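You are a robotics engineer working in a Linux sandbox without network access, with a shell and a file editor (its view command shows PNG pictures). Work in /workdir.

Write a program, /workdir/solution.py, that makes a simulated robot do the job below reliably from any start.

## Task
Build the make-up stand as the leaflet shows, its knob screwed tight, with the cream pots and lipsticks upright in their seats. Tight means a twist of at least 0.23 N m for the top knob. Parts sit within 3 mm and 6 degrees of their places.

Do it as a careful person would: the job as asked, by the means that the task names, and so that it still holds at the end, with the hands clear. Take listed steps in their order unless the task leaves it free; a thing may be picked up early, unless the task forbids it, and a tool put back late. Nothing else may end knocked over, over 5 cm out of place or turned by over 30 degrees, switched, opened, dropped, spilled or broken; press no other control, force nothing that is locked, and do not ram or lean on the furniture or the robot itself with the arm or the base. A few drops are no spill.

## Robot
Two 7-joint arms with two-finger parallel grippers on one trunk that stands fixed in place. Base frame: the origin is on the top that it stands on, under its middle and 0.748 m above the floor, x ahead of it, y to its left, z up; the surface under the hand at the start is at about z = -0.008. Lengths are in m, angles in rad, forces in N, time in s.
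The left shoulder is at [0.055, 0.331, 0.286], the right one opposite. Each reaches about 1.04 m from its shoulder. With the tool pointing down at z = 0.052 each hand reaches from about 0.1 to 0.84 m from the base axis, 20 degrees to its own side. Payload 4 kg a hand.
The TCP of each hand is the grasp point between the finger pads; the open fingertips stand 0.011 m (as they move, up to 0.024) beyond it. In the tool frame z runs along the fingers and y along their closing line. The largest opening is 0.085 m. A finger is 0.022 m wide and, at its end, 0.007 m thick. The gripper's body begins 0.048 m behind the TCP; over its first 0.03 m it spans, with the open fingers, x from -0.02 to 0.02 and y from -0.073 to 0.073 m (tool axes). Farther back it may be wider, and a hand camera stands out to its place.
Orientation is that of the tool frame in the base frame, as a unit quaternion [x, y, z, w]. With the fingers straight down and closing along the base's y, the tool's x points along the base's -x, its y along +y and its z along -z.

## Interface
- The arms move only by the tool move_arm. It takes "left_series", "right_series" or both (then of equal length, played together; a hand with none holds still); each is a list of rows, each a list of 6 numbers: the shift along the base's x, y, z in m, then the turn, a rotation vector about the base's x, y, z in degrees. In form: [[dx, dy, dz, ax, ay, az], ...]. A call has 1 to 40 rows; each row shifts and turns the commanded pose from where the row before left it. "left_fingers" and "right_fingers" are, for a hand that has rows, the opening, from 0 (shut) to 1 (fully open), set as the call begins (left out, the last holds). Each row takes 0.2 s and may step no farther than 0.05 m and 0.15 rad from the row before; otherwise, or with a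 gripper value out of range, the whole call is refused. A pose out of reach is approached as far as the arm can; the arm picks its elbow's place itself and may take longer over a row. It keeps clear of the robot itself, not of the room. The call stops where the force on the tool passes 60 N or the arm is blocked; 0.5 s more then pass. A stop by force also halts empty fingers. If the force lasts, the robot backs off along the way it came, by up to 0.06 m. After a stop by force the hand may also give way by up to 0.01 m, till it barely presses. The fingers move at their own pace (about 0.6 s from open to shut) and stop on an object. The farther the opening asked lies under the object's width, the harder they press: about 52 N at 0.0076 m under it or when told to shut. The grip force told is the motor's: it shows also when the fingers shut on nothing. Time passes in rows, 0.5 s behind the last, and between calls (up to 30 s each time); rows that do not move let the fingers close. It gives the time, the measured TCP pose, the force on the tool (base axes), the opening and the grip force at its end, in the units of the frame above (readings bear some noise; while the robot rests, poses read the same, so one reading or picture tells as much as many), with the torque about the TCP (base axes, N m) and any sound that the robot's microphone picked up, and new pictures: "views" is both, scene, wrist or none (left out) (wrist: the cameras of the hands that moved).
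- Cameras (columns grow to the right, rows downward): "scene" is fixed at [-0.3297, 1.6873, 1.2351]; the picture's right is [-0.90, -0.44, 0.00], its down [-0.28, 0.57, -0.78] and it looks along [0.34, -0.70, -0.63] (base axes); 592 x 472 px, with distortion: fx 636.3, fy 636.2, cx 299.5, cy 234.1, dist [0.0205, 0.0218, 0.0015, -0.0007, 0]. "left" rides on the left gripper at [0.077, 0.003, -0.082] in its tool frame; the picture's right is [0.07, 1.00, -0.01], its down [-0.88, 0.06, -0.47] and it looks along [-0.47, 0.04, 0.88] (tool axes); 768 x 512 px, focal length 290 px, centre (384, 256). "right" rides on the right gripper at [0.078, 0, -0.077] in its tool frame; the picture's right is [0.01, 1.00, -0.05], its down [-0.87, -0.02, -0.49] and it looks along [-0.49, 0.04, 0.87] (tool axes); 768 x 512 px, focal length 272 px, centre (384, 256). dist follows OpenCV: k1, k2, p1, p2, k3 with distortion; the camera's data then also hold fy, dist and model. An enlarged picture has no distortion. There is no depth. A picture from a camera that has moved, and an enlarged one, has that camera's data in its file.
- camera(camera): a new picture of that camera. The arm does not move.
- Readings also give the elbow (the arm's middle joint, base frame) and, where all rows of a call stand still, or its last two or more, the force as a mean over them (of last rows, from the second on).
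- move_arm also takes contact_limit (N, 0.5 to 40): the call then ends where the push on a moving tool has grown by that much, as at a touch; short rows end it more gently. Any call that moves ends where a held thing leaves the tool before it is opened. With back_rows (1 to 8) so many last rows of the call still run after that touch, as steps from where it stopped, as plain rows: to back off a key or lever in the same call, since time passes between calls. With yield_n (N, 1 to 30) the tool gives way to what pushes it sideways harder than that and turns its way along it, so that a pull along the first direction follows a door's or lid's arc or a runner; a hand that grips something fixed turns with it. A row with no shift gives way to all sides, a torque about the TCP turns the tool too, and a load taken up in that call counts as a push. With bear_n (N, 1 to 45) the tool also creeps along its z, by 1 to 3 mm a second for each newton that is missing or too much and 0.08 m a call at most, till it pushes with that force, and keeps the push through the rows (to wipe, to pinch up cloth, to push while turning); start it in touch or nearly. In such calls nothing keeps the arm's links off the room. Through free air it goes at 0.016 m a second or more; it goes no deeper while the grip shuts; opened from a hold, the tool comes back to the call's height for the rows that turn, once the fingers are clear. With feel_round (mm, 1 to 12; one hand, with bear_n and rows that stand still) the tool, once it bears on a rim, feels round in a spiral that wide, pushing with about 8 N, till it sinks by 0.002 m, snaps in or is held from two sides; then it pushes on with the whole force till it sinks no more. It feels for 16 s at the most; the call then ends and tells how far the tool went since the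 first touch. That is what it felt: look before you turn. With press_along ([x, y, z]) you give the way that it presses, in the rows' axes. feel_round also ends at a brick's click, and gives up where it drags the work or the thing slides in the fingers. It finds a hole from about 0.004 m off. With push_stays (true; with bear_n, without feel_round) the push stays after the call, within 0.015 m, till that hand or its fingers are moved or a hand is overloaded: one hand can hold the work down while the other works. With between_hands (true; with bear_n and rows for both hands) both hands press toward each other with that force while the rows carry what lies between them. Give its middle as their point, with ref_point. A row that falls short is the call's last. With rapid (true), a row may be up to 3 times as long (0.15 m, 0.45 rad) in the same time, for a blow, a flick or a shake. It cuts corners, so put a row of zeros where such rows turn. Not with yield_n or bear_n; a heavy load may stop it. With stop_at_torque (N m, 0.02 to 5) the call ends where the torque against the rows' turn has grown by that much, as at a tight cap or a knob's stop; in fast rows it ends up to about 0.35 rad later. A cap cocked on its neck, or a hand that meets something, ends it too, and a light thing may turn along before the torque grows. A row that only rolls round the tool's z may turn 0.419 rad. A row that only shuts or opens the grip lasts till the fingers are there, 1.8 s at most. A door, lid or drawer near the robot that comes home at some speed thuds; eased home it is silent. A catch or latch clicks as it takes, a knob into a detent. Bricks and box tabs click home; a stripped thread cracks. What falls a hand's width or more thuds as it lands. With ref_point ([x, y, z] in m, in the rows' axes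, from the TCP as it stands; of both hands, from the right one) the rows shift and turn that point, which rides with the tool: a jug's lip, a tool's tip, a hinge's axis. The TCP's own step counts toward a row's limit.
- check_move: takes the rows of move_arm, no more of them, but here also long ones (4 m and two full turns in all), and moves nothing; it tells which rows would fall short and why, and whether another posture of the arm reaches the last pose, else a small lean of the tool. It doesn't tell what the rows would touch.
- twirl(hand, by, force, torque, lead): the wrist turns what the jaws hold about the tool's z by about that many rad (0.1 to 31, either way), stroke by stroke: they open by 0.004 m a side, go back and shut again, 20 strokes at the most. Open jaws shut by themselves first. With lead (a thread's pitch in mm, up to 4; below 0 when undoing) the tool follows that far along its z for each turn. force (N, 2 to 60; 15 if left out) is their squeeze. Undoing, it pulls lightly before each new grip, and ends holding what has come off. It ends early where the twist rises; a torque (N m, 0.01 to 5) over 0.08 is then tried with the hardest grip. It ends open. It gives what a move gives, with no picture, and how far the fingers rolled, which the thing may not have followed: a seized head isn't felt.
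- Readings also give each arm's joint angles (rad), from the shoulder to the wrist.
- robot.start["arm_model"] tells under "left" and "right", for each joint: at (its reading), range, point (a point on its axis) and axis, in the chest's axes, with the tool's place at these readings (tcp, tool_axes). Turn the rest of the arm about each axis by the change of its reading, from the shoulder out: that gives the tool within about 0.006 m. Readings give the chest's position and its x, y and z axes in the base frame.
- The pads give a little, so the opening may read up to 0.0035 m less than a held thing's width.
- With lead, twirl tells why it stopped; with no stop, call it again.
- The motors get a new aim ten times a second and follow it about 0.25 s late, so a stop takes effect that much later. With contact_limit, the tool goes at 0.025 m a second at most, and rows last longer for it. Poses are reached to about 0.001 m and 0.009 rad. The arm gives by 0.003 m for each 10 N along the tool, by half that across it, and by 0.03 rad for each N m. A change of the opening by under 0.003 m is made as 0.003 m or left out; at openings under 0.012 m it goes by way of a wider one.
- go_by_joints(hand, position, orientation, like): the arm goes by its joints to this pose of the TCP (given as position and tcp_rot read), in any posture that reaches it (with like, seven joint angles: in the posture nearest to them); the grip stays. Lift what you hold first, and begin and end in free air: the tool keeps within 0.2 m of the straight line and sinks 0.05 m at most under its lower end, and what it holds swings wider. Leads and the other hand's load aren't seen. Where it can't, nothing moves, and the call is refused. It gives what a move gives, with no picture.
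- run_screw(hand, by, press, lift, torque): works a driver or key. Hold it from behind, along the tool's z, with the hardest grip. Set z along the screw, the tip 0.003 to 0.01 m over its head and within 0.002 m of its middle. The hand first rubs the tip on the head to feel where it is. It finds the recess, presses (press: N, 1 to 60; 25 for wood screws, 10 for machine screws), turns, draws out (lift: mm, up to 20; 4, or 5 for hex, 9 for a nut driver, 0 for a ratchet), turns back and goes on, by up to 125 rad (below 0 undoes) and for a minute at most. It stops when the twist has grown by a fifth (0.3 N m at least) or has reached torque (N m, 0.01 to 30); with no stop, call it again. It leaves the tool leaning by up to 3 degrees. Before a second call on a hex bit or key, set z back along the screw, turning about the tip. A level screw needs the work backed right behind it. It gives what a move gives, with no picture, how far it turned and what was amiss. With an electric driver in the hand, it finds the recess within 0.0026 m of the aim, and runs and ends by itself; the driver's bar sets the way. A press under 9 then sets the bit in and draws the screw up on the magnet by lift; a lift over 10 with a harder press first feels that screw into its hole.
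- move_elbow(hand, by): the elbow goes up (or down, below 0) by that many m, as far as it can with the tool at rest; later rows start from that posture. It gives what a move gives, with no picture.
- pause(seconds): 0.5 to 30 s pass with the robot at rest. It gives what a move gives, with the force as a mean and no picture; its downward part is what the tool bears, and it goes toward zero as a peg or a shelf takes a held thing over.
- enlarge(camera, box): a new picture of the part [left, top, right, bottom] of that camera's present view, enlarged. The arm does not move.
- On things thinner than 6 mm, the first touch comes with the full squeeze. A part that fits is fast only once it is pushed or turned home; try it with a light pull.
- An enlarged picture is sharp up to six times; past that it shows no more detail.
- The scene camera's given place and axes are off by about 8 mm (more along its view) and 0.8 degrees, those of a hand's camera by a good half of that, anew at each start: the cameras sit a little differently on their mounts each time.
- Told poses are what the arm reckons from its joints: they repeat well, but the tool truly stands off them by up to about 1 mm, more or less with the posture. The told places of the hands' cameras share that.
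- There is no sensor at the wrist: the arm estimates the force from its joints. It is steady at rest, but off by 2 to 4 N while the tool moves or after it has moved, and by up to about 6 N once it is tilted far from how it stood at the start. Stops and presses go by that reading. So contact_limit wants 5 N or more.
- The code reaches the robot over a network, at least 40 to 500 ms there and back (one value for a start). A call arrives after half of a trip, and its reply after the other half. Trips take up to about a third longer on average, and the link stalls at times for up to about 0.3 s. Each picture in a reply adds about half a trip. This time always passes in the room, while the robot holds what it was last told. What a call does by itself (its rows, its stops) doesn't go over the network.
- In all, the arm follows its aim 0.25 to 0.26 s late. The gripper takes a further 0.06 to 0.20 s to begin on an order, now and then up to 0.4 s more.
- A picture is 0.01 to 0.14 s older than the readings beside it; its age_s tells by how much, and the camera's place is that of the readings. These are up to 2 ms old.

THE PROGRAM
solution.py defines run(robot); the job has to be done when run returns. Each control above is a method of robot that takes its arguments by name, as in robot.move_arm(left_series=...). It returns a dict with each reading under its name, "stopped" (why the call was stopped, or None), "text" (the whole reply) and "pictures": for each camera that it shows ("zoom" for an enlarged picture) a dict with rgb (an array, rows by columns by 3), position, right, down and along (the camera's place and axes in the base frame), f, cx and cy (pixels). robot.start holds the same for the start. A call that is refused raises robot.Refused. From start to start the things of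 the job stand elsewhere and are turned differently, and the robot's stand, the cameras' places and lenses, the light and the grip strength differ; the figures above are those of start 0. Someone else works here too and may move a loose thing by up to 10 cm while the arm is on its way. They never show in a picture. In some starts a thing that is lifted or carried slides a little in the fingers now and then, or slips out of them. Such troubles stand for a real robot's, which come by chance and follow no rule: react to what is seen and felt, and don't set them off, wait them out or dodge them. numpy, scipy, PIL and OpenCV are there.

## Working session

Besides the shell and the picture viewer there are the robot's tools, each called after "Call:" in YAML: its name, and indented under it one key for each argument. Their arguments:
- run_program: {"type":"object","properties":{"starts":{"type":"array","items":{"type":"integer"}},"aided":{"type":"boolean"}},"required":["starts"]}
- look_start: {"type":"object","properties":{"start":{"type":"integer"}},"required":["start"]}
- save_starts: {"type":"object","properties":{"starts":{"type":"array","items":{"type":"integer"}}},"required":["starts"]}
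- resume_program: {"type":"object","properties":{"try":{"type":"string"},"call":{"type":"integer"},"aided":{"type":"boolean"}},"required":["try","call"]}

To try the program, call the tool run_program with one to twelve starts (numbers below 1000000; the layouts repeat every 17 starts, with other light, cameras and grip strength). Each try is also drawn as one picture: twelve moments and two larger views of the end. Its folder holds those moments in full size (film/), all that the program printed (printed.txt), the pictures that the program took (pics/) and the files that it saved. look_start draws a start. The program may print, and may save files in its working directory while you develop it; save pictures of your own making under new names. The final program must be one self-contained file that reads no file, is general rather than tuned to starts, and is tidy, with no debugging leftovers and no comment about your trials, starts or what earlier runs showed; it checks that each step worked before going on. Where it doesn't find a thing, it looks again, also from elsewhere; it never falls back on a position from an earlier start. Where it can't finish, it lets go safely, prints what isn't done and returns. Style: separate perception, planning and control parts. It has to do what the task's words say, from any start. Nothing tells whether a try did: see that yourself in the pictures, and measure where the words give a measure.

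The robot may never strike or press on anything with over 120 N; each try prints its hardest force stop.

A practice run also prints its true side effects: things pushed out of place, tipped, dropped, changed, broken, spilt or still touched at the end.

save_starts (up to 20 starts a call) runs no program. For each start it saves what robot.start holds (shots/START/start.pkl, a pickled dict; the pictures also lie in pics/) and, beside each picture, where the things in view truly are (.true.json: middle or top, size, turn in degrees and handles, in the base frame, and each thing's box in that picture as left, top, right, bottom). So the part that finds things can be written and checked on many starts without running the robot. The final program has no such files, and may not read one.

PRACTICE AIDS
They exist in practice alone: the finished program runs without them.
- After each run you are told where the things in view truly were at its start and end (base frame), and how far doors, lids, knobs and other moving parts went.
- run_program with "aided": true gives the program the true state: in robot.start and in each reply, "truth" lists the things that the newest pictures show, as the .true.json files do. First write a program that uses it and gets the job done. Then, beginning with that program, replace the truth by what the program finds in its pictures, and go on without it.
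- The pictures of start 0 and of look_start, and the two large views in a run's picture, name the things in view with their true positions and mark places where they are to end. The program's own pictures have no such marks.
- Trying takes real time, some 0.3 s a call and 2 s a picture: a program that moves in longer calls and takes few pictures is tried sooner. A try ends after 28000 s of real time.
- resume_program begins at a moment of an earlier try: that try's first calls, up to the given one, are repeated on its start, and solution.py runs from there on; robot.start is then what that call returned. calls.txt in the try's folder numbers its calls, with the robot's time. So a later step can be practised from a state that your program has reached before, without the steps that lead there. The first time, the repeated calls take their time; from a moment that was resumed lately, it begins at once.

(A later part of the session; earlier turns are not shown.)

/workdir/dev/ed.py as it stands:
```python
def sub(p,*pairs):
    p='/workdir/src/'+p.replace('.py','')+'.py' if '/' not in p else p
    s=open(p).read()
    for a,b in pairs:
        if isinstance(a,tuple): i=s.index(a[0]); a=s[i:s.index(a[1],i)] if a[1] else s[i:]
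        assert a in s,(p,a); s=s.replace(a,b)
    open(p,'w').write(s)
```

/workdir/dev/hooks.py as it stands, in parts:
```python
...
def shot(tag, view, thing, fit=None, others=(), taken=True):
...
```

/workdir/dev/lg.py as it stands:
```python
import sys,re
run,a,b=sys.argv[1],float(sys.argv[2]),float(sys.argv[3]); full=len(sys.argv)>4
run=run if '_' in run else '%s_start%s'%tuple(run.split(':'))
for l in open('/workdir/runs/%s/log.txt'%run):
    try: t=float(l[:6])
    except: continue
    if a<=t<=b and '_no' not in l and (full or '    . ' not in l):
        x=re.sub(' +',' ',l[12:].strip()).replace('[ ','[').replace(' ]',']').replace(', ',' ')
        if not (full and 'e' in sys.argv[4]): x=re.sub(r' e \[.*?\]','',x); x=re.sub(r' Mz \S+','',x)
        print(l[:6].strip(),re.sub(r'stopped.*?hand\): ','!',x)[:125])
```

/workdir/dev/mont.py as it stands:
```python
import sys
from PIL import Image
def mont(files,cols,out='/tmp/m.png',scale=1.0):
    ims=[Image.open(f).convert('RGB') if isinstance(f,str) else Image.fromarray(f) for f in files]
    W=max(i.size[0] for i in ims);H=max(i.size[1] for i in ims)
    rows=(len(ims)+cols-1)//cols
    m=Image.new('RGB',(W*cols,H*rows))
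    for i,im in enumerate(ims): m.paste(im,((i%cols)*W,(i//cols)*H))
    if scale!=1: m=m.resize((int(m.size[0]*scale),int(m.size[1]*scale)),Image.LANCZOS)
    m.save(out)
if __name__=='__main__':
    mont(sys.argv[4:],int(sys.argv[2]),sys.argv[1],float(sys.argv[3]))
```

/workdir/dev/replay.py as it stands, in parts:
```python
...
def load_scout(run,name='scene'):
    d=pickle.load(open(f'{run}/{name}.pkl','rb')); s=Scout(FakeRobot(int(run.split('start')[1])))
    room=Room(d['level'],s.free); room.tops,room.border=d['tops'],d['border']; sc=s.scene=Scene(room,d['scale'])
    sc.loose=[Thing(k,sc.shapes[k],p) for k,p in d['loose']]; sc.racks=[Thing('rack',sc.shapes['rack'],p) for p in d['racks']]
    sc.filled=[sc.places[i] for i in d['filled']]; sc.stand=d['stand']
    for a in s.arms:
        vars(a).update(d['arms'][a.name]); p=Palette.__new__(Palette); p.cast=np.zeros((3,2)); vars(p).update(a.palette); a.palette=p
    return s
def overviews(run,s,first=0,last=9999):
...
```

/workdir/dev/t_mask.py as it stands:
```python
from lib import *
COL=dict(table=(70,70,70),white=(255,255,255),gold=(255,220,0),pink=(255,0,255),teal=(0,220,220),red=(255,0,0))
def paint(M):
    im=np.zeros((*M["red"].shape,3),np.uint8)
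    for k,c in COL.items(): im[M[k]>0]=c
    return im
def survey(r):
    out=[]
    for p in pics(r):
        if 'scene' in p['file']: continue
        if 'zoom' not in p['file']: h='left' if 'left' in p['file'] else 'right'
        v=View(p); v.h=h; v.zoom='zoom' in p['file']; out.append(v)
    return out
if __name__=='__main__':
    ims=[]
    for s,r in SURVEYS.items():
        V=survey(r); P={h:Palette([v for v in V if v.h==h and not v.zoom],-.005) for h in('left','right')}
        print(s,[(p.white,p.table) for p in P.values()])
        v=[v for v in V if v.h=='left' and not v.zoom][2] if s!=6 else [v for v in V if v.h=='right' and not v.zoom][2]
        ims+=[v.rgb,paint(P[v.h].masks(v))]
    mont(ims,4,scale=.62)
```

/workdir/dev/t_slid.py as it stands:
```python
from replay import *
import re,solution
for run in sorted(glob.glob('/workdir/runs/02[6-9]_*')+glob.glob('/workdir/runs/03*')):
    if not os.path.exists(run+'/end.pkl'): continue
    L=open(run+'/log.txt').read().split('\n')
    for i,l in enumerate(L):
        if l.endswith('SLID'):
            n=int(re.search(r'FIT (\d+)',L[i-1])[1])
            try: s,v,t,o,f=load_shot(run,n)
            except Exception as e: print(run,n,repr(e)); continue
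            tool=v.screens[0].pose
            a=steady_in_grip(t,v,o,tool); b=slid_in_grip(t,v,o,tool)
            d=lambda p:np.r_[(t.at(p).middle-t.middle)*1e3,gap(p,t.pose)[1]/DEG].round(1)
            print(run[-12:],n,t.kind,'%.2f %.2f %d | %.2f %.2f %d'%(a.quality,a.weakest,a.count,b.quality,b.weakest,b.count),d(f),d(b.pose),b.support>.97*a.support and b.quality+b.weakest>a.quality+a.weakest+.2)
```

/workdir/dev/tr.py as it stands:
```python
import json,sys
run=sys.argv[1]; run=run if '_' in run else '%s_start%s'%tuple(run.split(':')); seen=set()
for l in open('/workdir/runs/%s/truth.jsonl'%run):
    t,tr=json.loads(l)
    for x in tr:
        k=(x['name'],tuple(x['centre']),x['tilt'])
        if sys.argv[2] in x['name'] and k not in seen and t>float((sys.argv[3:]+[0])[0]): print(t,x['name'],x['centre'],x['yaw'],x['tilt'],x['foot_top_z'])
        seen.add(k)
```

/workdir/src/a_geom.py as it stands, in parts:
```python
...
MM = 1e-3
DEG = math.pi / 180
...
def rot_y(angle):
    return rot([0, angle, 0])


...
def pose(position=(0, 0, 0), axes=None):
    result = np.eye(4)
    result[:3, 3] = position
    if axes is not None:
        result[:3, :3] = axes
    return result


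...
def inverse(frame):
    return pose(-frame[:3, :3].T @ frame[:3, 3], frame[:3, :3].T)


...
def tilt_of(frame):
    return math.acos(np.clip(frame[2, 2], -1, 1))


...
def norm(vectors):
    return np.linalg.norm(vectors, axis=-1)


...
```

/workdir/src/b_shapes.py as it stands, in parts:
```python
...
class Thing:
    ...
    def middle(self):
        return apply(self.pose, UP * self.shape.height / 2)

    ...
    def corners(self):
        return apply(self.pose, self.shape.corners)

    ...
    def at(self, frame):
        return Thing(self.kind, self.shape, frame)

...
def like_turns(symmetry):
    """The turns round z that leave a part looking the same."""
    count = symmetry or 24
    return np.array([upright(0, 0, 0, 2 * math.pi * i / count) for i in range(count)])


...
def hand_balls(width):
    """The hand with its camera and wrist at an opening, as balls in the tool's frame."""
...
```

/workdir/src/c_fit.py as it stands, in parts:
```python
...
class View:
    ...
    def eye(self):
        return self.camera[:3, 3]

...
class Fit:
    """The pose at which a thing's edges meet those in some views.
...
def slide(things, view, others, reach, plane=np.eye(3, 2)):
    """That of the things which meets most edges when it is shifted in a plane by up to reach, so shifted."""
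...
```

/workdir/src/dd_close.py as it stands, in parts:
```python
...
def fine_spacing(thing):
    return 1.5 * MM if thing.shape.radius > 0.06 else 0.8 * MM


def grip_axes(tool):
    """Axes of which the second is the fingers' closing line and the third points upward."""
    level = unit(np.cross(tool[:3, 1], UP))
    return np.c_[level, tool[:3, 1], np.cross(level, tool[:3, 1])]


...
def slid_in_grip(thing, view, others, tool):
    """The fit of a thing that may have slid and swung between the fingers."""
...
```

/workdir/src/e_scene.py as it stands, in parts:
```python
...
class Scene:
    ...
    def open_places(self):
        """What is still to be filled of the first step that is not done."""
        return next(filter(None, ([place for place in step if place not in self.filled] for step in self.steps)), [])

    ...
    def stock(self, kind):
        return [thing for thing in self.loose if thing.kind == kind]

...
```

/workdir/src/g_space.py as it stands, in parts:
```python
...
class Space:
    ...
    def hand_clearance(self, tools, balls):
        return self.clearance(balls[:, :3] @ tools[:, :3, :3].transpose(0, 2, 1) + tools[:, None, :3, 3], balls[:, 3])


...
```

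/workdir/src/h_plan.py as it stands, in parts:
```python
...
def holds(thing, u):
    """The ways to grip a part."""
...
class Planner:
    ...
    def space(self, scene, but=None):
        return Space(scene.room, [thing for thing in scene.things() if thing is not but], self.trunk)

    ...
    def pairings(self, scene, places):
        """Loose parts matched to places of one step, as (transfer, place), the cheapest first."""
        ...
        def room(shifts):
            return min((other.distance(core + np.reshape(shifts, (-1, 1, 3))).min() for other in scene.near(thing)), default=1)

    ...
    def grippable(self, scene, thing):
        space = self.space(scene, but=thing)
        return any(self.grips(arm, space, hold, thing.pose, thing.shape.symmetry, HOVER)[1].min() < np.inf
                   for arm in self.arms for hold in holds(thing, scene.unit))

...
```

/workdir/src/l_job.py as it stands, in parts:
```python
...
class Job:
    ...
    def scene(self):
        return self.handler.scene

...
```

View /tmp/m.png

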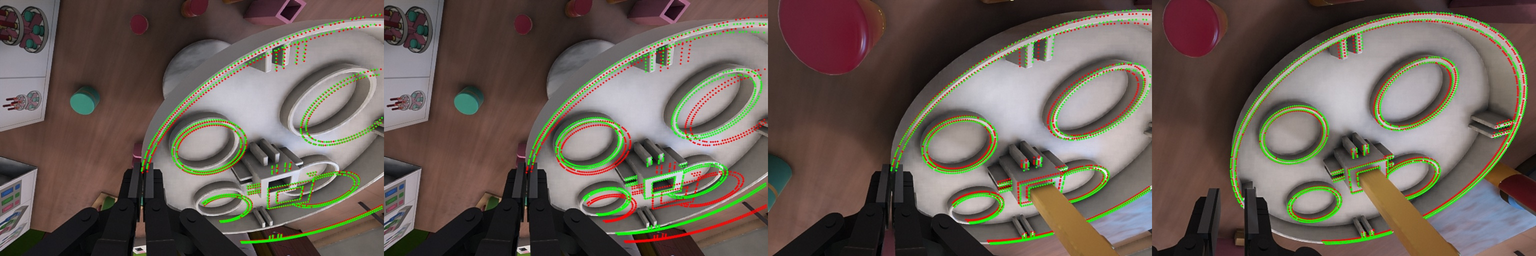

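```bash
cd /workdir && cat > dev/tmp.py <<'EOF'
from ed import sub
sub('dd_close',(('def slid_in_grip','    shot("slid"'),'''def slid_in_grip(thing, view, others, tool):
    """The fit of a thing that may have slid and swung between the fingers. A tier may also droop."""
    axes, droop, reach = grip_axes(tool), *((0.05, 4 * MM) if "tier" in thing.kind else (0.004, 2 * MM))
    swung = [thing.at(tool @ pose(axes=rot_y(angle * DEG)) @ inverse(tool) @ thing.pose) for angle in range(-20, 21, 4)]
    fit = Fit(slide(swung, view, others, 0.012, axes[:, ::2]), [view], [0.003, 0.0003, 0.003, droop, 0.1, 0.004], others, reach,
              axes, spacing=fine_spacing(thing))
'''))
EOF
cd dev && python tmp.py; timeout 500 python t_slid.py | grep tier; cd ..; python dev/lg.py 030:20 1384 2000 f | grep -v "search\|FIT" | cut -c1-150; python dev/tr.py 030:20 short 1380 | cut -c1-150 | head -40
```

```text
s/027_start2 25 large tier 0.56 0.45 959 | 0.85 0.69 970 [ 0.3  0.6 -1.6  0.7] [ 0.3  0.6 -1.6  0.7] True
/030_start19 24 large tier 0.08 0.07 1094 | 0.84 0.72 1159 [-0.4  0.7 -7.5  1.6] [-0.4  0.7 -7.4  1.6] True
/030_start20 24 large tier 0.11 0.07 1115 | 0.82 0.75 1214 [ -1.6   2.7 -10.3   1.3] [ 0.7  1.7 -9.5  3.6] True
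/030_start20 113 small tier 0.68 0.63 806 | 0.95 0.93 810 [ 0.  -0.1 -3.6  0.3] [ 0.  -0.1 -3.6  0.3] True
/030_start27 20 large tier 0.14 0.09 812 | 0.85 0.77 938 [  0.1  -0.2 -10.    2.2] [  0.1  -0.3 -10.    2.4] True
1384.7 . r [361.9 -49.3 244.6] F [1.7 0.9 -1.2] w 24.9 g 0.1 heard: thud
1384.7 TROUBLE the short divider slipped out of the fingers
1387.6 . r [203.8 33.9 379.6] F [1.6 0.9 0.5] w 24.9 g 0.1
1389.0 . r [204.1 33.5 379.5] F [1.8 0.9 0.7] w 14.0 g 0.0
1392.2 . r [203.5 32.9 239.2] F [1.1 0.5 1.0] w 14.0 g 0.1
1397.6 . r [288.9 -44.4 339.9] F [-0.2 1.9 -0.2] w 14.0 g 0.1
1403.1 . r [493.8 73.7 429.7] F [0.6 0.7 0.8] w 14.0 g 0.0
1408.4 . r [437.9 -45.1 429.9] F [2.0 1.3 0.2] w 14.0 g 0.1
1408.4 found short divider [0.416 -0.058 0.011] yaw 119 tilt 0.9 [np.float64(0.87)]
1408.4 PICK right short divider [0.416 -0.058 0.011] cost 1.0 lean 20
1413.5 . r [419.5 -63. 228.5] F [1.2 0.9 1.1] w 14.0 g 0.0
1415.1 . r [418. -62.8 109.] F [1.1 0.9 -0.6] w 14.0 g 0.0
1417.3 . r [365.9 -92.7 110.1] F [2.2 1.2 0.6] w 14.0 g 0.1
1419.4 . r [418.1 -62.2 107.7] F [0.1 -0.1 -0.1] w 14.0 g 0.0
1422.1 . r [416.2 -58.9 64.5] F [1.5 1.4 -0.1] w 14.0 g 0.0
1424.0 . r [416.1 -58.1 56.6] F [-0.8 0.2 -0.5] w 14.0 g 0.1
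1425.7 . r [416.4 -59.4 36.6] F [1.7 0.8 0.7] w 14.0 g 0.0
1427.0 . r [416.9 -59.8 36.9] F [1.4 0.5 2.0] w 4.5 g 29.2
1428.5 . r [417.1 -59.4 76.9] F [1.1 0.1 -1.6] w 4.5 g 28.8
1428.5 INSERT right short divider 13
1430.9 . r [417. -60.3 237.1] F [0.8 0.3 -1.2] w 4.5 g 29.6
1435.0 . r [297.1 97. 272.] F [1.9 0.6 -0.5] w 4.5 g 29.5
1436.3 . r [298.1 95.7 231.5] F [1.9 1.4 0.7] w 4.5 g 28.9
1439.0 . r [298.2 97.1 215.1] F [0.6 1.0 0.3] w 4.5 g 29.1
1440.2 . r [297.5 96.9 205.9] F [2.7 2.1 0.1] w 4.5 g 29.8
1442.3 . r [297.5 96.8 184.7] F [-0.7 -0.7 0.2] w 4.5 g 29.3 !the force on the tool changed by as much as
1442.3 DOWN short divider 0 0 off [-0.2 -0.2 10.6 -0.2 0. 0.1]
1444.2 . r [297.7 96.8 192.3] F [0.6 1.7 -1.0] w 4.5 g 29.6
1445.4 . r [298.2 97. 188.8] F [-0.4 1.4 0.0] w 4.5 g 29.2
1446.9 . r [298. 97.3 185.8] F [0.3 0.3 1.7] w 4.5 g 29.2 !the force on the tool changed by as much as
1446.9 DOWN short divider 0 0 off [0.4 0.9 11.7 0.2 0.3 -0.1]
1448.7 . r [298.1 97.1 193.6] F [1.7 1.4 -0.9] w 4.5 g 29.4
1449.9 . r [296.6 96. 189.9] F [1.6 1.8 0.0] w 4.5 g 29.7
1451.5 . r [296.9 96.3 187.2] F [2.5 1.5 1.7] w 4.5 g 29.9 !the force on the tool changed by as much as
1451.5 DOWN short divider 1 0 off [-0.3 0.4 13. -0.1 -0.5 -0.4]
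1453.3 . r [296. 95.8 194.] F [1.5 0.4 -2.3] w 4.5 g 29.8
1454.4 . r [298.8 97.1 191.5] F [1.9 0.3 0.0] w 4.5 g 29.2
1456.1 . r [298.7 96.7 185.7] F [0.7 -0.3 1.9] w 4.5 g 29.8 !the force on the tool changed by as much as
1456.1 DOWN short divider -1 0 off [1.6 1.1 11.5 0.1 0.1 0.]
1457.9 . r [298.6 96.3 193.5] F [0.7 1.2 -0.3] w 4.5 g 29.6
1459.0 . r [298.3 95.7 231.8] F [2.5 0.7 0.7] w 4.5 g 29.3
1464.8 . l [214.4 218.2 419.1] F [1.0 2.5 3.1] w 45.1 g 0.0
1466.1 . l [214.4 218.3 419.1] F [0.1 2.5 2.7] w 14.3 g 0.0
1471.8 . l [200.4 572.1 455.4] F [-0.4 2.0 1.9] w 14.3 g 0.1
1474.1 . r [297.8 98. 213.4] F [1.8 0.1 0.3] w 4.5 g 29.8
1475.2 . r [296.8 95.5 206.5] F [1.7 2.0 0.6] w 4.5 g 29.5
1477.4 . r [298.6 95.6 187.1] F [1.4 0.3 2.3] w 4.5 g 29.3 !the force on the tool changed by as much as
1477.4 DOWN short divider 0 0 off [1.4 -0.7 13.1 -0. -0.2 -0.4]
1479.1 . r [298.5 95.9 194.4] F [1.2 0.5 -1.0] w 4.5 g 29.2
1480.3 . r [296.8 95.7 191.1] F [1.1 -0.1 0.6] w 4.5 g 29.2
1481.9 . r [297.4 95.4 187.5] F [2.3 0.8 1.5] w 4.5 g 29.1 !the force on the tool changed by as much as
1481.9 DOWN short divider 0 0.8 off [0.5 -0.5 13.5 0.1 -0.3 0.1]
1483.7 . r [297.2 95.9 194.8] F [0.9 0.8 -0.3] w 4.5 g 29.1
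1484.9 . r [297.4 95.6 191.5] F [1.9 0.3 0.0] w 4.5 g 29.5
1486.4 . r [296.8 97.1 187.2] F [1.4 0.7 1.1] w 4.5 g 29.9 !the force on the tool changed by as much as
1486.4 DOWN short divider 0 -0.8 off [0. 1.3 13.2 -0.2 -0.1 -0.1]
1488.3 . r [296.9 96.9 194.8] F [1.3 0.7 -0.3] w 4.5 g 29.2
1489.5 . r [295.1 93.8 191.7] F [2.1 1.0 0.7] w 4.5 g 29.6
1491.1 . r [294.7 93.5 173.8] F [-0.5 -0.7 4.4] w 4.5 g 29.5
1491.1 DOWN short divider 2 0 off [-1.9 -2.5 -0.2 -0.6 0.1 0.1]
1493.7 . r [294.8 93.5 173.5] F [1.2 0.5 0.9] w 16.0 g 0.0
1494.9 . r [295.4 93.8 209.9] F [0.8 1.6 -0.1] w 16.0 g 0.2
1496.3 . r [338.1 51.5 209.6] F [2.0 1.2 -0.2] w 16.0 g 0.1
1498.2 . r [295.5 93.7 210.2] F [1.5 0.5 0.7] w 16.0 g 0.0
1498.2 LEFT short divider off [1.5 0.6 0.1 -0.3 -0.3 -0.3]
1504.6 . r [295.2 93.4 250.2] F [0.7 0.8 -1.7] w 16.0 g 0.1
1508.2 . r [338.9 -331.1 456.9] F [1.1 1.3 -0.6] w 16.0 g 0.1
1509.6 . l [199.9 571.8 495.8] F [0.7 1.4 0.6] w 14.3 g 0.0
1513.5 . l [312.8 74.8 499.1] F [1.2 2.7 3.1] w 14.3 g 0.1
1516.8 . l [179.8 -280. 169.2] F [0.0 2.2 1.3] w 14.3 g 0.2
1518.3 . l [180. -279.1 90.] F [-0.9 2.5 2.5] w 14.3 g 0.0
1520.1 . l [180. -278.9 89.6] F [-0.6 1.8 1.7] w 0.0 g 23.8
1520.1 SHOVE left short divider [-0.03 0.052 0.] [0.015 0.005 0.033]
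1524.3 . l [179.6 -280.9 21.1] F [-0.5 1.8 2.6] w 0.0 g 23.1 !the force on the tool changed by as much as w
1525.4 . l [179.1 -279.9 20.4] F [0.0 1.7 2.5] w 0.0 g 23.9
1528.8 . l [149.3 -228. 20.] F [-0.8 2.1 2.2] w 0.0 g 23.9
1530.2 . l [153.2 -234.9 28.3] F [1.0 1.7 2.2] w 0.0 g 23.4
1531.5 . l [153.1 -234.6 27.9] F [1.2 1.8 2.2] w 10.1 g 0.0
1533.5 . l [153.3 -235. 228.4] F [-2.5 2.0 3.1] w 10.1 g 0.1
1537.2 . l [293.9 -10.6 335.1] F [1.3 2.7 0.7] w 10.1 g 0.2
1538.6 . l [293.8 -10.9 334.9] F [1.4 2.8 0.7] w 14.0 g 0.0
1542.9 . l [531.7 106.1 424.3] F [-0.3 2.1 1.3] w 14.0 g 0.1
1547.9 . l [531.6 105.6 464.1] F [-0.8 1.8 1.8] w 14.0 g 0.1
1551.0 . l [248.7 -180.4 657.3] F [0.2 1.2 2.0] w 14.0 g 0.1
1553.0 . l [206. -231.4 454.2] F [0.3 2.3 1.6] w 14.0 g 0.0
1554.7 . l [205.5 -231.2 335.] F [-0.9 0.4 1.7] w 14.0 g 0.0
1554.7 found short divider [0.18 -0.306 -0.003] yaw 163 tilt 83.8 [np.float64(0.8)]
1562.8 . l [205.7 -231. 455.8] F [0.4 0.4 2.2] w 14.0 g 0.1
1566.3 . l [239.9 -67. 512.2] F [-1.3 -0.4 2.2] w 14.0 g 0.0
1568.3 . l [292.1 -74.2 359.7] F [1.5 2.5 3.2] w 14.0 g 0.1
1571.2 . l [179.4 -281.9 169.4] F [0.7 2.3 1.2] w 14.0 g 0.0
1572.7 . l [180. -281.2 89.3] F [0.3 3.1 3.8] w 14.0 g 0.0
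1574.2 . l [179.7 -281.4 89.6] F [0.5 2.8 4.4] w 0.0 g 26.7
1574.2 SHOVE left short divider [-0.03 0.052 0.] [0.015 0.005 0.033]
1578.1 . l [179.3 -282.3 21.] F [-0.7 4.2 8.0] w 0.0 g 26.2
1579.2 . l [179.4 -282.5 20.8] F [-0.2 4.7 10.7] w 0.0 g 26.4
1582.5 . l [151.2 -231.4 17.9] F [1.6 0.0 7.5] w 0.0 g 26.2
1583.9 . l [153.3 -235.7 22.5] F [-0.2 1.5 3.3] w 0.0 g 26.6
1585.4 . l [153.3 -235.8 22.6] F [-0.3 1.8 3.3] w 10.1 g 0.0
1587.5 . l [153.3 -235.6 222.8] F [0.4 3.2 2.4] w 10.1 g 0.0
1591.5 . l [343.6 -10.5 425.1] F [-0.5 1.4 2.3] w 10.1 g 0.1
1592.8 . l [343.5 -10.6 424.9] F [-0.5 1.2 2.3] w 14.0 g 0.0
1597.5 . l [120.3 212.5 424.8] F [-0.1 0.7 1.4] w 14.0 g 0.0
1602.9 . l [56.2 118.7 334.1] F [-0.1 0.6 3.7] w 14.0 g 0.0
1608.3 . l [206.4 -231.2 334.4] F [0.5 1.9 2.0] w 14.0 g 0.0
1608.3 found short divider [0.18 -0.308 -0.003] yaw 163 tilt 83.9 [np.float64(0.8)]
1614.9 . l [205.9 -230.9 455.5] F [-0.5 1.6 2.4] w 14.0 g 0.1
1617.1 . l [287.9 -90.2 545.8] F [0.4 2.7 2.8] w 14.0 g 0.0
1620.8 . l [347. -213.8 180.2] F [0.3 1.8 3.0] w 14.0 g 0.1
1623.2 . l [179.5 -284.2 169.9] F [1.1 1.0 2.2] w 14.0 g 0.0
1624.7 . l [181. -283.4 89.3] F [0.5 1.5 2.4] w 14.0 g 0.0
1626.0 . l [180.5 -283.2 89.2] F [0.6 1.8 2.5] w 0.0 g 26.6
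1626.0 SHOVE left short divider [-0.03 0.052 0.] [0.015 0.005 0.033]
1630.3 . l [179.6 -283.6 20.9] F [1.9 1.7 2.7] w 0.0 g 26.4 !the force on the tool changed by as much as w
1631.4 . l [179.7 -283.9 20.2] F [1.6 2.0 4.4] w 0.0 g 26.6
1634.8 . l [149.5 -231.1 19.] F [0.0 0.6 2.7] w 0.0 g 26.5
1636.1 . l [153.6 -238.4 27.4] F [-0.1 2.8 2.3] w 0.0 g 26.7
1637.5 . l [153.6 -238.4 27.5] F [-0.2 2.7 2.0] w 10.1 g 0.1
1639.5 . l [152.9 -238.2 227.1] F [-0.6 3.1 2.1] w 10.1 g 0.1
1645.5 . l [205.9 -231.6 335.2] F [-0.2 2.9 0.9] w 10.1 g 0.0
1646.9 . l [205.9 -231.6 334.9] F [-0.1 2.9 0.8] w 14.0 g 0.1
1652.0 . l [489.8 258.8 413.4] F [-0.1 1.9 0.5] w 14.0 g 0.0
1655.6 . l [200.5 571.8 455.3] F [1.6 2.0 1.7] w 14.0 g 0.0
1664.5 . r [161.8 -405.5 339.7] F [1.8 0.0 0.5] w 16.0 g 0.1
1664.5 found short divider [0.179 -0.31 -0.004] yaw 163 tilt 96.8 [np.float64(0.87)]
1678.2 . r [339. -330.9 456.9] F [1.1 1.1 0.8] w 16.0 g 0.0
1679.6 . l [200.1 571.5 495.6] F [-0.1 1.8 1.6] w 14.0 g 0.0
1681.7 . l [262.4 495.7 486.7] F [1.4 1.5 -0.3] w 14.0 g 0.0
1685.5 . l [482.5 123.8 366.3] F [0.4 3.7 1.6] w 14.0 g 0.0
1688.7 . l [179.2 -285.2 169.9] F [0.1 2.9 3.0] w 14.0 g 0.0
1691.0 . l [179.6 -286.9 89.5] F [-1.3 1.6 2.1] w 14.0 g 0.1
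1692.5 . l [179.6 -286.7 89.3] F [-1.5 1.6 2.0] w 0.0 g 26.0
1692.5 SHOVE left short divider [-0.03 0.052 0.] [0.015 0.005 0.033]
1696.7 . l [179.1 -286.5 20.9] F [-0.1 2.8 1.3] w 0.0 g 26.4 !the force on the tool changed by as much as w
1698.0 . l [178.8 -286.1 20.3] F [0.1 3.1 4.8] w 0.0 g 26.3
1701.5 . l [148.9 -233.6 19.7] F [0.4 2.0 1.6] w 0.0 g 26.3
1702.9 . l [152.5 -240.5 27.5] F [0.3 3.3 1.8] w 0.0 g 26.9
1704.3 . l [153. -240.4 28.] F [0.4 2.6 2.6] w 10.1 g 0.1
1707.1 . l [153. -240.7 226.3] F [2.1 2.1 3.8] w 10.1 g 0.1
1713.1 . l [205.8 -231.3 333.6] F [0.3 2.5 1.8] w 10.1 g 0.1
1715.2 . l [206. -231.1 334.6] F [-0.9 4.1 1.3] w 14.0 g 0.0
1720.4 . l [488.9 257.3 414.1] F [0.6 0.6 0.2] w 14.0 g 0.3
1723.9 . l [199.9 571.8 455.5] F [-0.7 2.2 2.2] w 14.0 g 0.0
1732.7 . r [162.3 -405. 339.2] F [1.7 -0.7 1.6] w 16.0 g 0.0
1732.7 found short divider [0.179 -0.313 -0.004] yaw 163 tilt 96.8 [np.float64(0.88)]
1746.3 . r [338.8 -330.5 456.7] F [-0.1 0.4 0.3] w 16.0 g 0.1
1747.7 . l [200. 571.9 495.4] F [-0.3 1.2 2.2] w 14.0 g 0.1
1751.1 . l [435.9 305.1 428.9] F [-1.1 1.6 1.3] w 14.0 g 0.0
1755.0 . l [178.9 -288.9 169.7] F [1.2 1.9 1.8] w 14.0 g 0.1
1756.5 . l [179. -287.8 89.5] F [0.0 0.3 3.2] w 14.0 g 0.0
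1757.9 . l [178.7 -288. 89.] F [-0.3 0.3 3.6] w 0.0 g 25.8
1757.9 SHOVE left short divider [-0.03 0.052 0.] [0.015 0.005 0.033]
1762.3 . l [179.4 -289. 21.3] F [-0.1 2.0 2.6] w 0.0 g 26.6 !the force on the tool changed by as much as w
1763.6 . l [179.4 -289.1 20.5] F [0.6 2.9 3.7] w 0.0 g 26.4
1766.9 . l [149.4 -236.2 19.9] F [-0.1 1.0 1.5] w 0.0 g 26.5
1768.3 . l [153.8 -243.1 28.] F [-0.9 1.9 1.5] w 0.0 g 26.6
1769.8 . l [153.3 -243.4 28.2] F [0.1 3.1 2.8] w 10.1 g 0.1
1772.7 . l [153.6 -243.8 226.9] F [-0.3 1.5 2.2] w 10.1 g 0.0
1778.7 . l [205.8 -231.2 333.3] F [0.4 2.8 0.3] w 10.1 g 0.0
1780.8 . l [206. -231.2 334.4] F [0.8 2.0 0.8] w 14.0 g 0.1
1786.0 . l [488.4 256.5 415.4] F [-0.1 2.4 2.1] w 14.0 g 0.0
1789.5 . l [199.5 571.8 455.1] F [-0.1 1.7 1.6] w 14.0 g 0.0
1798.4 . r [161.8 -405.3 339.4] F [1.9 0.5 1.2] w 16.0 g 0.2
1798.4 found short divider [0.18 -0.315 -0.004] yaw 163 tilt 94.6 [np.float64(0.88)]
1812.1 . r [338.8 -330.5 456.2] F [0.7 0.2 0.8] w 16.0 g 0.1
1815.7 . l [509.6 196.7 352.9] F [0.6 2.1 1.8] w 14.0 g 0.0
1819.2 . l [172.8 -291.6 209.1] F [-0.4 3.0 3.3] w 14.0 g 0.0
1820.7 . l [172.8 -290.9 90.1] F [2.0 0.2 2.9] w 14.0 g 0.1
1822.3 . l [172.4 -290.8 90.1] F [1.3 0.2 3.1] w 0.0 g 26.4
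1822.3 SHOVE left short divider [-0.042 0.042 0.] [0.019 0.005 0.029]
1826.3 . l [173.7 -292.9 22.1] F [0.7 1.8 9.5] w 0.0 g 26.5
1827.5 . l [173.8 -293.3 22.] F [0.2 3.2 12.3] w 0.0 g 25.7
1830.8 . l [132.7 -252.1 21.9] F [1.4 0.3 11.4] w 0.0 g 26.7
1832.2 . l [137. -254.4 22.1] F [0.7 1.9 2.6] w 0.0 g 26.2
1833.6 . l [136.5 -254.3 22.5] F [0.5 2.7 1.8] w 10.1 g 0.1
1835.9 . l [136.7 -253.9 222.8] F [1.2 1.5 1.2] w 10.1 g 0.1
1842.5 . l [205.5 -231. 334.9] F [1.0 1.3 0.5] w 10.1 g 0.1
1843.8 . l [205.5 -231.1 334.7] F [1.0 1.2 0.5] w 14.0 g 0.1
1848.0 . l [320.4 62.6 425.1] F [-1.4 2.1 1.0] w 14.0 g 0.0
1848.0 found short divider [0.146 -0.282 -0.003] yaw 163 tilt 84.8 [np.float64(0.77)]
1848.0 PICK right short divider [0.146 -0.282 -0.006] cost 4.7 lean 90
1854.3 . l [383.6 366.9 440.8] F [-0.3 1.7 1.6] w 14.0 g 0.1
1857.6 . l [199.5 572.3 455.3] F [-0.3 2.0 1.0] w 14.0 g 0.1
1867.2 . r [155.2 -284.9 370.8] F [1.5 1.0 -1.4] w 16.0 g 0.0
1869.9 . r [154.6 -285. 90.6] F [-0.5 0.0 -0.3] w 16.0 g 0.1
1871.5 . r [154.6 -285. 90.8] F [-0.7 -0.2 -0.3] w 44.8 g 0.0
1873.5 . r [172.4 -227.4 90.8] F [0.6 -1.2 -1.2] w 44.8 g 0.0
1875.6 . r [154.2 -285. 90.6] F [1.1 1.6 -0.4] w 44.8 g 0.1
1878.4 . r [155. -284.9 29.9] F [0.8 0.7 0.2] w 44.8 g 0.0
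1880.3 . r [156.5 -285.1 24.1] F [-0.2 1.2 -0.9] w 44.8 g 0.1
1881.5 . r [154.9 -284.2 17.] F [1.6 -0.4 0.4] w 44.8 g 0.0
1883.4 . r [155. -284.2 17.3] F [0.5 0.3 1.1] w 36.4 g 32.5
1885.0 . r [154.7 -284.8 57.1] F [2.0 0.6 -1.7] w 36.4 g 32.0
1885.0 SET DOWN right short divider [0.413 -0.167 0.023]
1888.6 . r [154.5 -284.2 377.1] F [1.1 0.3 -1.5] w 36.4 g 32.3
1894.8 . r [289.8 -252.8 355.7] F [-0.2 0.3 -0.9] w 36.4 g 32.3
1901.0 . r [416.7 -197.2 261.5] F [-0.2 -0.6 -1.0] w 36.4 g 32.8
1903.3 . r [415.3 -195.7 101.5] F [1.0 0.3 0.6] w 36.4 g 32.2
1905.3 . r [417.4 -197.6 54.3] F [-0.1 0.2 -1.0] w 36.4 g 32.5
1906.6 . r [417.3 -196.3 44.9] F [-0.3 -0.6 -1.3] w 36.4 g 31.9
1908.1 . r [417. -196.7 31.3] F [-0.2 1.3 3.4] w 36.4 g 32.4
1910.1 . r [417.1 -196.9 30.2] F [1.4 0.0 0.8] w 45.6 g 0.1
1911.6 . r [416.5 -197.3 98.1] F [1.3 0.1 -1.0] w 45.1 g 0.0
1911.6 PICK left short divider [0.399 -0.18 0.023] cost 5.4 lean 40
1914.2 . r [416.8 -197.1 217.9] F [1.1 0.6 -1.0] w 45.6 g 0.0
1917.3 . r [338.5 -330.1 456.7] F [0.9 0.5 -0.9] w 45.6 g 0.0
1917.3 no route left [-0.534 -0.09 0.463 1.461 0.035 1.764 -0.041] [1.256 1.296 -0.356 0.546 1.04 1.882 0.942]
1917.3 TROUBLE no arm can get to where it is needed
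1917.3 PICK left short divider [0.399 -0.18 0.023] cost 4.2 lean 50
1920.5 . l [199.2 571.6 494.9] F [0.2 1.1 1.9] w 14.0 g 0.0
1922.8 . l [330.1 493.3 487.3] F [-1.2 3.5 2.4] w 14.0 g 0.0
1925.7 . l [438.8 304.5 342.1] F [-1.5 1.0 -1.1] w 14.0 g 0.1
1928.6 . l [374.2 84.9 197.6] F [-1.4 1.2 -1.1] w 14.0 g 0.0
1931.4 . l [391.9 -187.8 132.8] F [-0.2 2.5 0.0] w 14.0 g 0.1
1933.6 . l [348.9 -144.9 133.1] F [-0.9 1.4 -1.6] w 14.0 g 0.0
1935.7 . l [392.4 -187.2 132.7] F [0.3 2.4 1.3] w 14.0 g 0.0
1938.4 . l [391.9 -186.7 90.7] F [-0.7 1.3 -0.1] w 14.0 g 0.0
1940.2 . l [391.7 -186.8 82.7] F [-0.1 1.2 0.8] w 14.0 g 0.1
1942.0 . l [392. -187.3 63.] F [0.0 1.5 -0.1] w 14.0 g 0.1
1943.3 . l [391.8 -187.3 62.9] F [0.0 1.7 0.3] w 4.5 g 29.5
1944.8 . l [391.4 -187.3 102.7] F [-0.8 1.9 -0.9] w 4.5 g 29.7
1944.8 SET DOWN left short divider [0.46 -0.24 -0.008]
1944.8 no route left [1.288 1.175 0.003 0.746 0.598 1.593 0.959] [0.636 0.88 0.006 1.683 1.526 -0.665 -0.795]
1944.8 TROUBLE no arm can get to where it is needed
1944.8 SET DOWN left short divider [0.4 -0.18 -0.008]
1947.2 . l [391.7 -186.4 143.1] F [-0.1 0.5 -1.2] w 4.5 g 29.6
1947.2 REFUSED [1.288 1.128 0.004 0.718 0.6 1.654 1.002] [1.401 0.627 -0.029 1.307 0.863 1.38 -1.51] the left arm refused to move: i
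1952.4 . l [382.5 -177.8 230.1] F [0.2 2.2 2.0] w 4.5 g 29.8
1957.1 . l [364.7 -156. 305.5] F [-1.6 1.9 0.7] w 4.5 g 29.3
1959.1 . l [359.8 -179.8 490.4] F [1.4 1.2 -0.1] w 4.5 g 29.9
1963.3 . l [359.9 -179.2 90.] F [0.1 2.5 1.5] w 4.5 g 29.3
1965.3 . l [360.5 -180.5 42.] F [-0.1 1.2 2.5] w 4.5 g 28.9
1966.4 . l [360.6 -180.5 35.4] F [-0.2 2.5 1.7] w 4.5 g 29.0
1968.0 . l [360.8 -180. 21.6] F [-0.8 3.0 4.1] w 4.5 g 28.9
1970.1 . l [360. -179.4 19.7] F [0.7 2.5 1.6] w 16.0 g 0.1
1971.4 . l [360.3 -179.1 73.1] F [0.8 2.0 -0.4] w 16.0 g 0.1
1971.4 PICK left short divider [0.4 -0.18 0.011] cost 0.9 lean 30
1973.5 . l [359.8 -179.5 234.] F [1.1 1.5 0.7] w 16.0 g 0.1
1975.9 . l [391.4 -179.9 228.7] F [0.9 2.9 0.6] w 16.0 g 0.1
1977.5 . l [391. -181.1 109.1] F [0.7 3.3 3.8] w 16.0 g 0.0
1979.6 . l [390.7 -240.5 108.5] F [0.2 1.8 0.5] w 16.0 g 0.1
1981.6 . l [390.9 -180.5 109.7] F [0.0 1.6 1.7] w 16.0 g 0.0
1984.3 . l [390.7 -180.8 65.] F [0.9 2.3 -0.6] w 16.0 g 0.0
1986.1 . l [390.8 -178.5 57.8] F [0.3 2.8 0.4] w 16.0 g 0.1
1987.8 . l [390.5 -179.9 36.7] F [0.6 2.7 2.6] w 16.0 g 0.1
1989.3 . l [390.7 -180.1 37.6] F [-0.4 2.1 -0.4] w 4.5 g 29.1
1990.8 . l [390.8 -179.7 77.9] F [0.3 0.6 0.1] w 0.0 g 26.7 !the held thing left the tool; the commanded p
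1990.8 TROUBLE the short divider slipped out of the fingers
1992.2 . l [390.6 -179.7 77.5] F [-0.4 -0.4 0.6] w 10.1 g 0.0
1994.2 . l [390.4 -179.8 238.1] F [0.5 3.2 1.2] w 10.1 g 0.1
1996.9 . l [197.8 30.2 374.3] F [0.6 1.0 -0.1] w 10.1 g 0.2
1998.2 . l [198.2 30. 374.5] F [0.3 1.1 -0.6] w 14.0 g 0.0
1389.0 short divider [0.417, -0.058, 0.01] -61.0 180 [-0.008, 0.028]
1538.6 short divider [0.18, -0.307, -0.006] -17.0 90 [-0.008, -0.004]
1538.6 short divider [0.229, 0.093, 0.146] 135.0 1 [0.128, 0.165]
1538.6 short divider [0.294, 0.093, 0.146] 45.0 180 [0.128, 0.165]
1592.8 short divider [0.18, -0.308, -0.006] -17.0 90 [-0.008, -0.004]
1646.9 short divider [0.18, -0.311, -0.006] -17.0 90 [-0.008, -0.004]
1715.2 short divider [0.18, -0.313, -0.006] -17.0 90 [-0.008, -0.004]
1780.8 short divider [0.18, -0.315, -0.006] -17.0 90 [-0.008, -0.004]
1843.8 short divider [0.147, -0.282, -0.006] -17.0 90 [-0.008, -0.004]
1931.4 short divider [0.4, -0.18, 0.023] 135.0 90 [-0.008, 0.054]
1977.5 short divider [0.4, -0.18, 0.01] 179.0 0 [-0.008, 0.028]
```

```bash
cd /workdir && python dev/lg.py 030:19 916 2000 | grep -v "search\|FIT\|DOWN" | cut -c1-130 | awk 'NR<9 || NR>48' | head -30; python dev/tr.py 030:19 short 840 | cut -c1-150 | head -8; ls runs/030_start19/pics | sort -n | tail -8
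```

```text
916.6 TROUBLE the short divider slipped out of the fingers
969.8 found short divider [0.275 0.07 0.156] yaw -105 tilt 42.1 [np.float64(0.85)]
969.8 PICK left short divider [0.275 0.07 0.156] cost 2.8 lean 40
987.7 INSERT left short divider 15
1001.9 LEFT short divider off [0.3 -0.4 -0.1 -0.1 -0.5 -0.1]
1012.0 SHOVE left short divider [0.058 -0.016 0.] [0.018 0.003 0.013]
1031.4 found short divider [0.301 -0.106 0.012] yaw -28 tilt 94.1 [np.float64(0.85)]
1042.6 SHOVE left short divider [0.058 -0.016 0.] [0.02 -0.004 0.014]
848.4 short divider [0.294, -0.04, 0.023] -29.0 0 [0.005, 0.04]
848.4 short divider [0.273, -0.091, 0.016] -28.0 90 [0.014, 0.018]
848.4 short divider [0.257, -0.107, 0.022] -29.0 9 [0.005, 0.04]
900.2 short divider [0.326, 0.121, 0.149] 0.0 0 [0.132, 0.167]
900.2 short divider [0.258, -0.106, 0.022] -28.0 9 [0.005, 0.04]
900.2 short divider [0.24, -0.141, 0.023] -28.0 0 [0.005, 0.04]
919.4 short divider [0.326, 0.122, 0.149] 1.0 0 [0.132, 0.167]
919.4 short divider [0.275, 0.07, 0.156] 75.0 43 [0.131, 0.181]
961_left.json
961_left.png
962_zoom.json
962_zoom.png
964_left.json
964_left.png
965_zoom.json
965_zoom.png
```

```bash
cd /workdir && python dev/lg.py 030:19 1012 2000 | grep "SHOVE\|found" | cut -c1-130 | awk 'NR<5 || NR>38' | head -10; python dev/lg.py 030:19 1042 1055 f | cut -c1-130; cd runs/030_start19; python ../../dev/mont.py /tmp/m.png 2 0.9 pics/962_zoom.png pics/965_zoom.png
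```

```text
1012.0 SHOVE left short divider [0.058 -0.016 0.] [0.018 0.003 0.013]
1031.4 found short divider [0.301 -0.106 0.012] yaw -28 tilt 94.1 [np.float64(0.85)]
1042.6 SHOVE left short divider [0.058 -0.016 0.] [0.02 -0.004 0.014]
1062.1 found short divider [0.301 -0.106 0.011] yaw -28 tilt 92.7 [np.float64(0.88)]
1042.6 . l [319.1 -111.7 95.2] F [-1.3 -0.7 0.7] w 0.0 g 52.4
1042.6 SHOVE left short divider [0.058 -0.016 0.] [0.02 -0.004 0.014]
1046.0 . l [318.7 -111.3 34.7] F [-2.2 -0.4 3.1] w 0.0 g 52.7 !the force on the tool changed by as much as w
1046.8 . l [318.9 -111.5 34.6] F [-1.7 -0.4 2.9] w 0.0 g 52.3
1050.6 . l [377. -126.2 33.4] F [-1.5 -0.1 -0.1] w 0.0 g 53.2
1051.8 . l [369.1 -123.9 40.7] F [-0.9 -0.4 -0.7] w 0.0 g 52.5
1052.8 . l [369.2 -123.9 41.6] F [-2.2 -0.6 -0.9] w 10.0 g 0.0
1052.8 search 0 {'short divider': 1} 0 0
```

View /tmp/m.png

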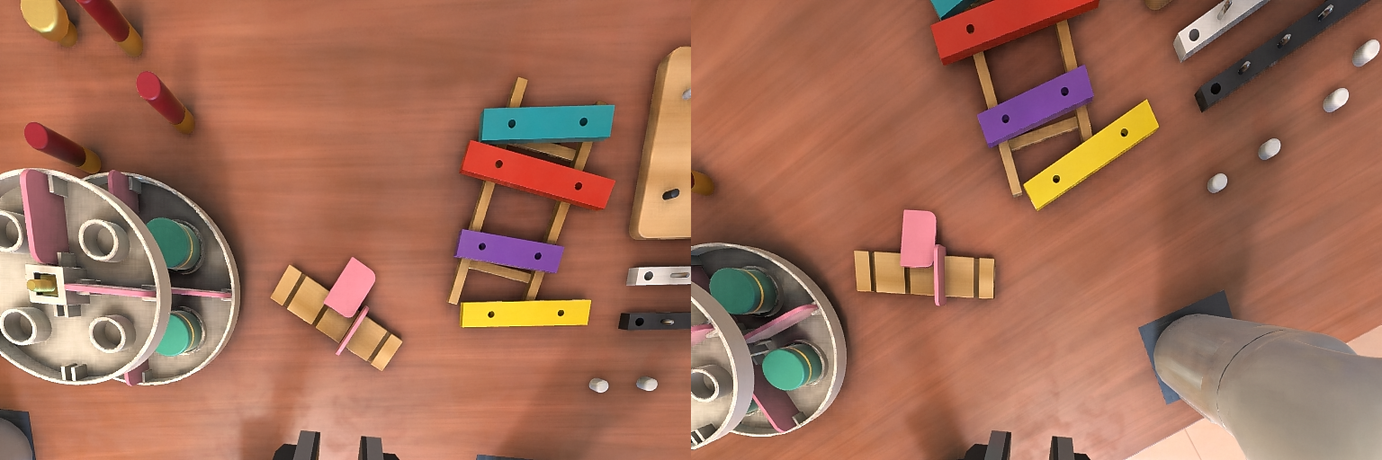

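```bash
cd /workdir && tail -5 runs/030_start19/log.txt | cut -c1-200; cat runs/030_start19/printed.txt | tail -5 | cut -c1-200; ls runs/030_start19; free -g; nproc
```

```text
1328.5 190.7 found short divider [ 0.3   -0.102  0.012] yaw -27 tilt 89.6 [np.float64(0.88)]
1332.2 190.7    . l [424.2  90.7 395.5] e [0.2 0.4 0.3] F [-1.2, -2.0, -0.5] w 14.0 g 0.1 Mz -0.22 
1334.9 190.7    . l [408.8 413.4 431.6] e [-0.5  0.1 -0. ] F [-0.2, -0.7, 0.3] w 14.0 g 0.0 Mz -0.03 
1337.6 190.8    . l [199.2 572.5 457.9] e [-0.9  0.  -0. ] F [-0.4, -1.3, 1.2] w 14.0 g 0.0 Mz -0.17 
1337.6 190.8 END False
Trying again: the sleeve slipped out of the fingers.
Trying again: the short divider slipped out of the fingers.
Trying again: the short divider slipped out of the fingers.
Not done: 2 x short divider, 1 x knob, 4 x lipstick, tightening the knob
t 1338 cpu 191 rss 392
cal.pkl
calls.txt
end.pkl
film
film.png
log.txt
o
pics
printed.txt
scene.pkl
solution.py
trouble1.pkl
trouble2.pkl
trouble3.pkl
trouble4.pkl
trouble5.pkl
truth.jsonl
               total        used        free      shared  buff/cache   available
Mem:               3           0           3           0           0           3
Swap:              0           0           0
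2
```

```bash
cd /workdir/dev && cat > tmp.py <<'EOF'
from replay import *
s=load_scout('/workdir/runs/030_start19','end'); sc=s.scene; P=s.planner
for t in sc.stock('short divider'):
    print(t.middle, tilt_of(t.pose)/DEG, t.corners[:,2].min(), t.corners[:,2].max(), P.grippable(sc,t))
    sp=P.space(sc,but=t)
    for h in holds(t,sc.unit):
        tools=(t.pose@like_turns(2)@h.grasps[:,None]).reshape(-1,4,4)
        print('  ',h.width,(sp.hand_clearance(tools,hand_balls(h.opening))*1e3).round().astype(int))
print(sc.room.level,[ (r.middle.round(3),r.corners[:,2].max()) for r in sc.racks if r.middle[1]<0])
print(P.pairings(sc,sc.open_places()), [sc.places.index(p) for p in sc.open_places()])
EOF
python tmp.py
```

```text
[ 0.257 -0.108  0.015] 3.1356688358644624 -0.0034598895652062176 0.03318549316730112 False
   0.003990631988700484 [-3 -1 -3 -2 -3 -3 -4 -4 -4 -4 -4 -4 -3 -3 -2 -3 -1 -3]
[ 0.3   -0.102  0.012] 89.64544566486231 -0.0004811731319330527 0.024234184319249355 False
   0.003990631988700484 [ -33  -60  -74  -60 -115  -60  -63  -60  -46  -46  -60  -63  -60 -115  -60  -74  -60  -33]
   0.003990631988700484 [-54 -60 -49 -60 -20 -60 -18 -60 -18 -60 -46 -60 -84 -60 -47 -60 -51 -60 -51 -60 -43 -60]
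   0.003990631988700484 [-60 -54 -60 -57 -60 -57 -60 -54 -60 -57 -50 -50 -57 -60 -54 -60 -57 -60 -57 -60 -54 -60]
   0.035333720733285535 [ -6 -60  -4 -60  -4 -60  -4 -60  -4 -60  -4 -60  -4 -60 -10 -60 -18 -60 -18 -60 -20 -60]
-0.0004908703935573671 [(array([ 0.275, -0.072,  0.008]), np.float64(0.01613676289269465)), (array([ 0.292, -0.041,  0.008]), np.float64(0.016136762892694646)), (array([ 0.24 , -0.138,  0.008]), np.float64(0.01613676289269465)), (array([ 0.257, -0.108,  0.008]), np.float64(0.016136762892694646))]
[] [13, 14]
```

```bash
cd /workdir && python dev/lg.py 030:27 1590 3700 | grep -v "search" | cut -c1-130 | head -30; grep search runs/030_start27/log.txt | awk '$1>1607 && $1<2162' | cut -c1-70 | awk 'NR%4==1'; ls runs/030_start27/film | tail -3
```

```text
1593.9 FIT 194 find knob q 0.92 w 0.87 n 148 [-0.8 0.2 -0.3 -0.1 0. -1.3]
1595.9 FIT 195 find knob q 0.94 w 0.93 n 163 [0.1 -0.1 0. -0. 0. -0.1]
1601.5 INSERT right knob 16
1606.3 DROPPING knob [0.25 0.155 0.258]
1607.7 TROUBLE the knob slipped out of the fingers
1613.4 FIT 196 stand small tier q 0.77 w 0.73 n 1233 [-0.4 0.2 -0.2 -0.1 -0.2 -0.3]
1613.4 FIT 197 stand post q 0.96 w 0.92 n 117 [-0.4 0.1 0. -0. -0. -0.1]
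2161.3 TROUBLE a knob is nowhere to be seen
2286.8 found knob [0.237 -0.274 0.019] yaw 145 tilt 139.7 [np.float64(0.7)]
2286.8 PICK left knob [0.237 -0.274 0.019] cost 3.4 lean 130
2309.5 FIT 198 find knob q 0.13 w 0.08 n 344 [-3. 7.4 -5.5 3.9 3.9 -5.1]
2309.5 TROUBLE the knob is no longer where it was
3025.3 5 TROUBLE a knob is nowhere to be seen
3615.3 5 found knob [0.58 -0.748 0.039] yaw -5 tilt 74.0 [np.float64(0.54)]
3615.3 9 TROUBLE no hand has room to move the knob
3615.3 5 TROUBLE no hand has room to move the knob
3615.3 0 TROUBLE no hand has room to move the knob
3649.8 0 END False
1613.4 208.0 search 0 {'knob': 1} 0 0
1637.3 215.8 search 8 {'knob': 1} 0 16
1669.3 230.9 search 16 {'knob': 1} 0 28
1700.3 244.9 search 24 {'knob': 1} 0 37
1744.0 271.0 search 32 {'knob': 1} 0 59
1799.1 307.2 search 40 {'knob': 1} 0 74
1861.5 355.3 search 48 {'knob': 1} 0 84
1940.1 420.3 search 56 {'knob': 1} 0 130
2029.3 499.6 search 64 {'knob': 1} 0 162
2135.9 586.0 search 72 {'knob': 1} 0 183
09_2501s.png
10_3288s.png
11_3650s.png
```

```bash
cd /workdir/dev && cat > tmp.py <<'EOF'
from replay import *
r='/workdir/runs/030_start27'; s=load_scout(r,'trouble9')
n=[int(l.split()[0]) for l in open(r+'/calls.txt') if 1613.5<float(l.split()[1])<1680]
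V=overviews(r,s,n[0],n[-1]); print(len(V),[os.path.basename(v.file) for v in V[1::2]])
mont([v.rgb for v in V[1::2][:8]]+[r+'/film/09_2501s.png'],3,scale=.65)
EOF
python tmp.py
```

```text
0 []
```

View /tmp/m.png

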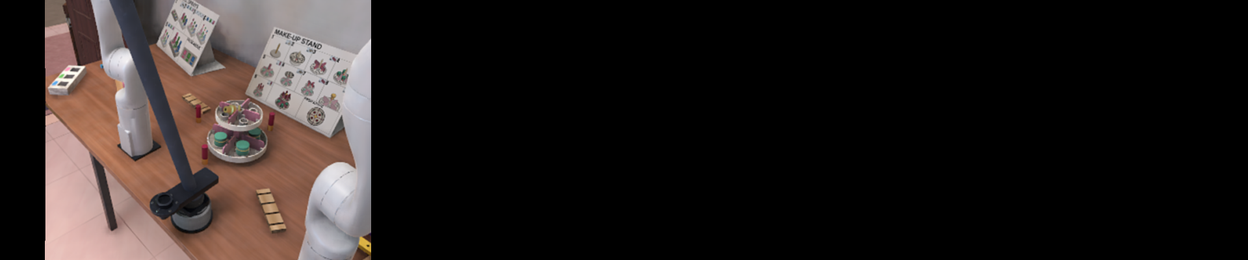

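```bash
cd /workdir/dev && ls ../runs/030_start27/pics/*.png | xargs -n1 basename | sort -n | awk -F_ '{if($1-p>25)print p,"->",$1; p=$1}END{print p, NR}'; cat > tmp.py <<'EOF'
from replay import *
r='/workdir/runs/030_start27'; s=load_scout(r,'trouble9')
V=overviews(r,s,1000,99999); c=s.scene.stand[:2,3]
V=sorted(V[1::2],key=lambda v:norm(v.eye[:2]-c)); print([(os.path.basename(v.file),norm(v.eye[:2]-c).round(2)) for v in V[:5]])
mont([glob.glob(r+'/o/196_*.jpg')[0]]+[x for v in V[:1] for x in (v.rgb,paint(v.masks))],3,scale=.65)
EOF
python tmp.py
```

```text
1561 596
[('1119_zoom.png', np.float64(0.05)), ('1254_zoom.png', np.float64(0.05)), ('1447_zoom.png', np.float64(0.05)), ('1286_zoom.png', np.float64(0.05)), ('1332_zoom.png', np.float64(0.1))]
```

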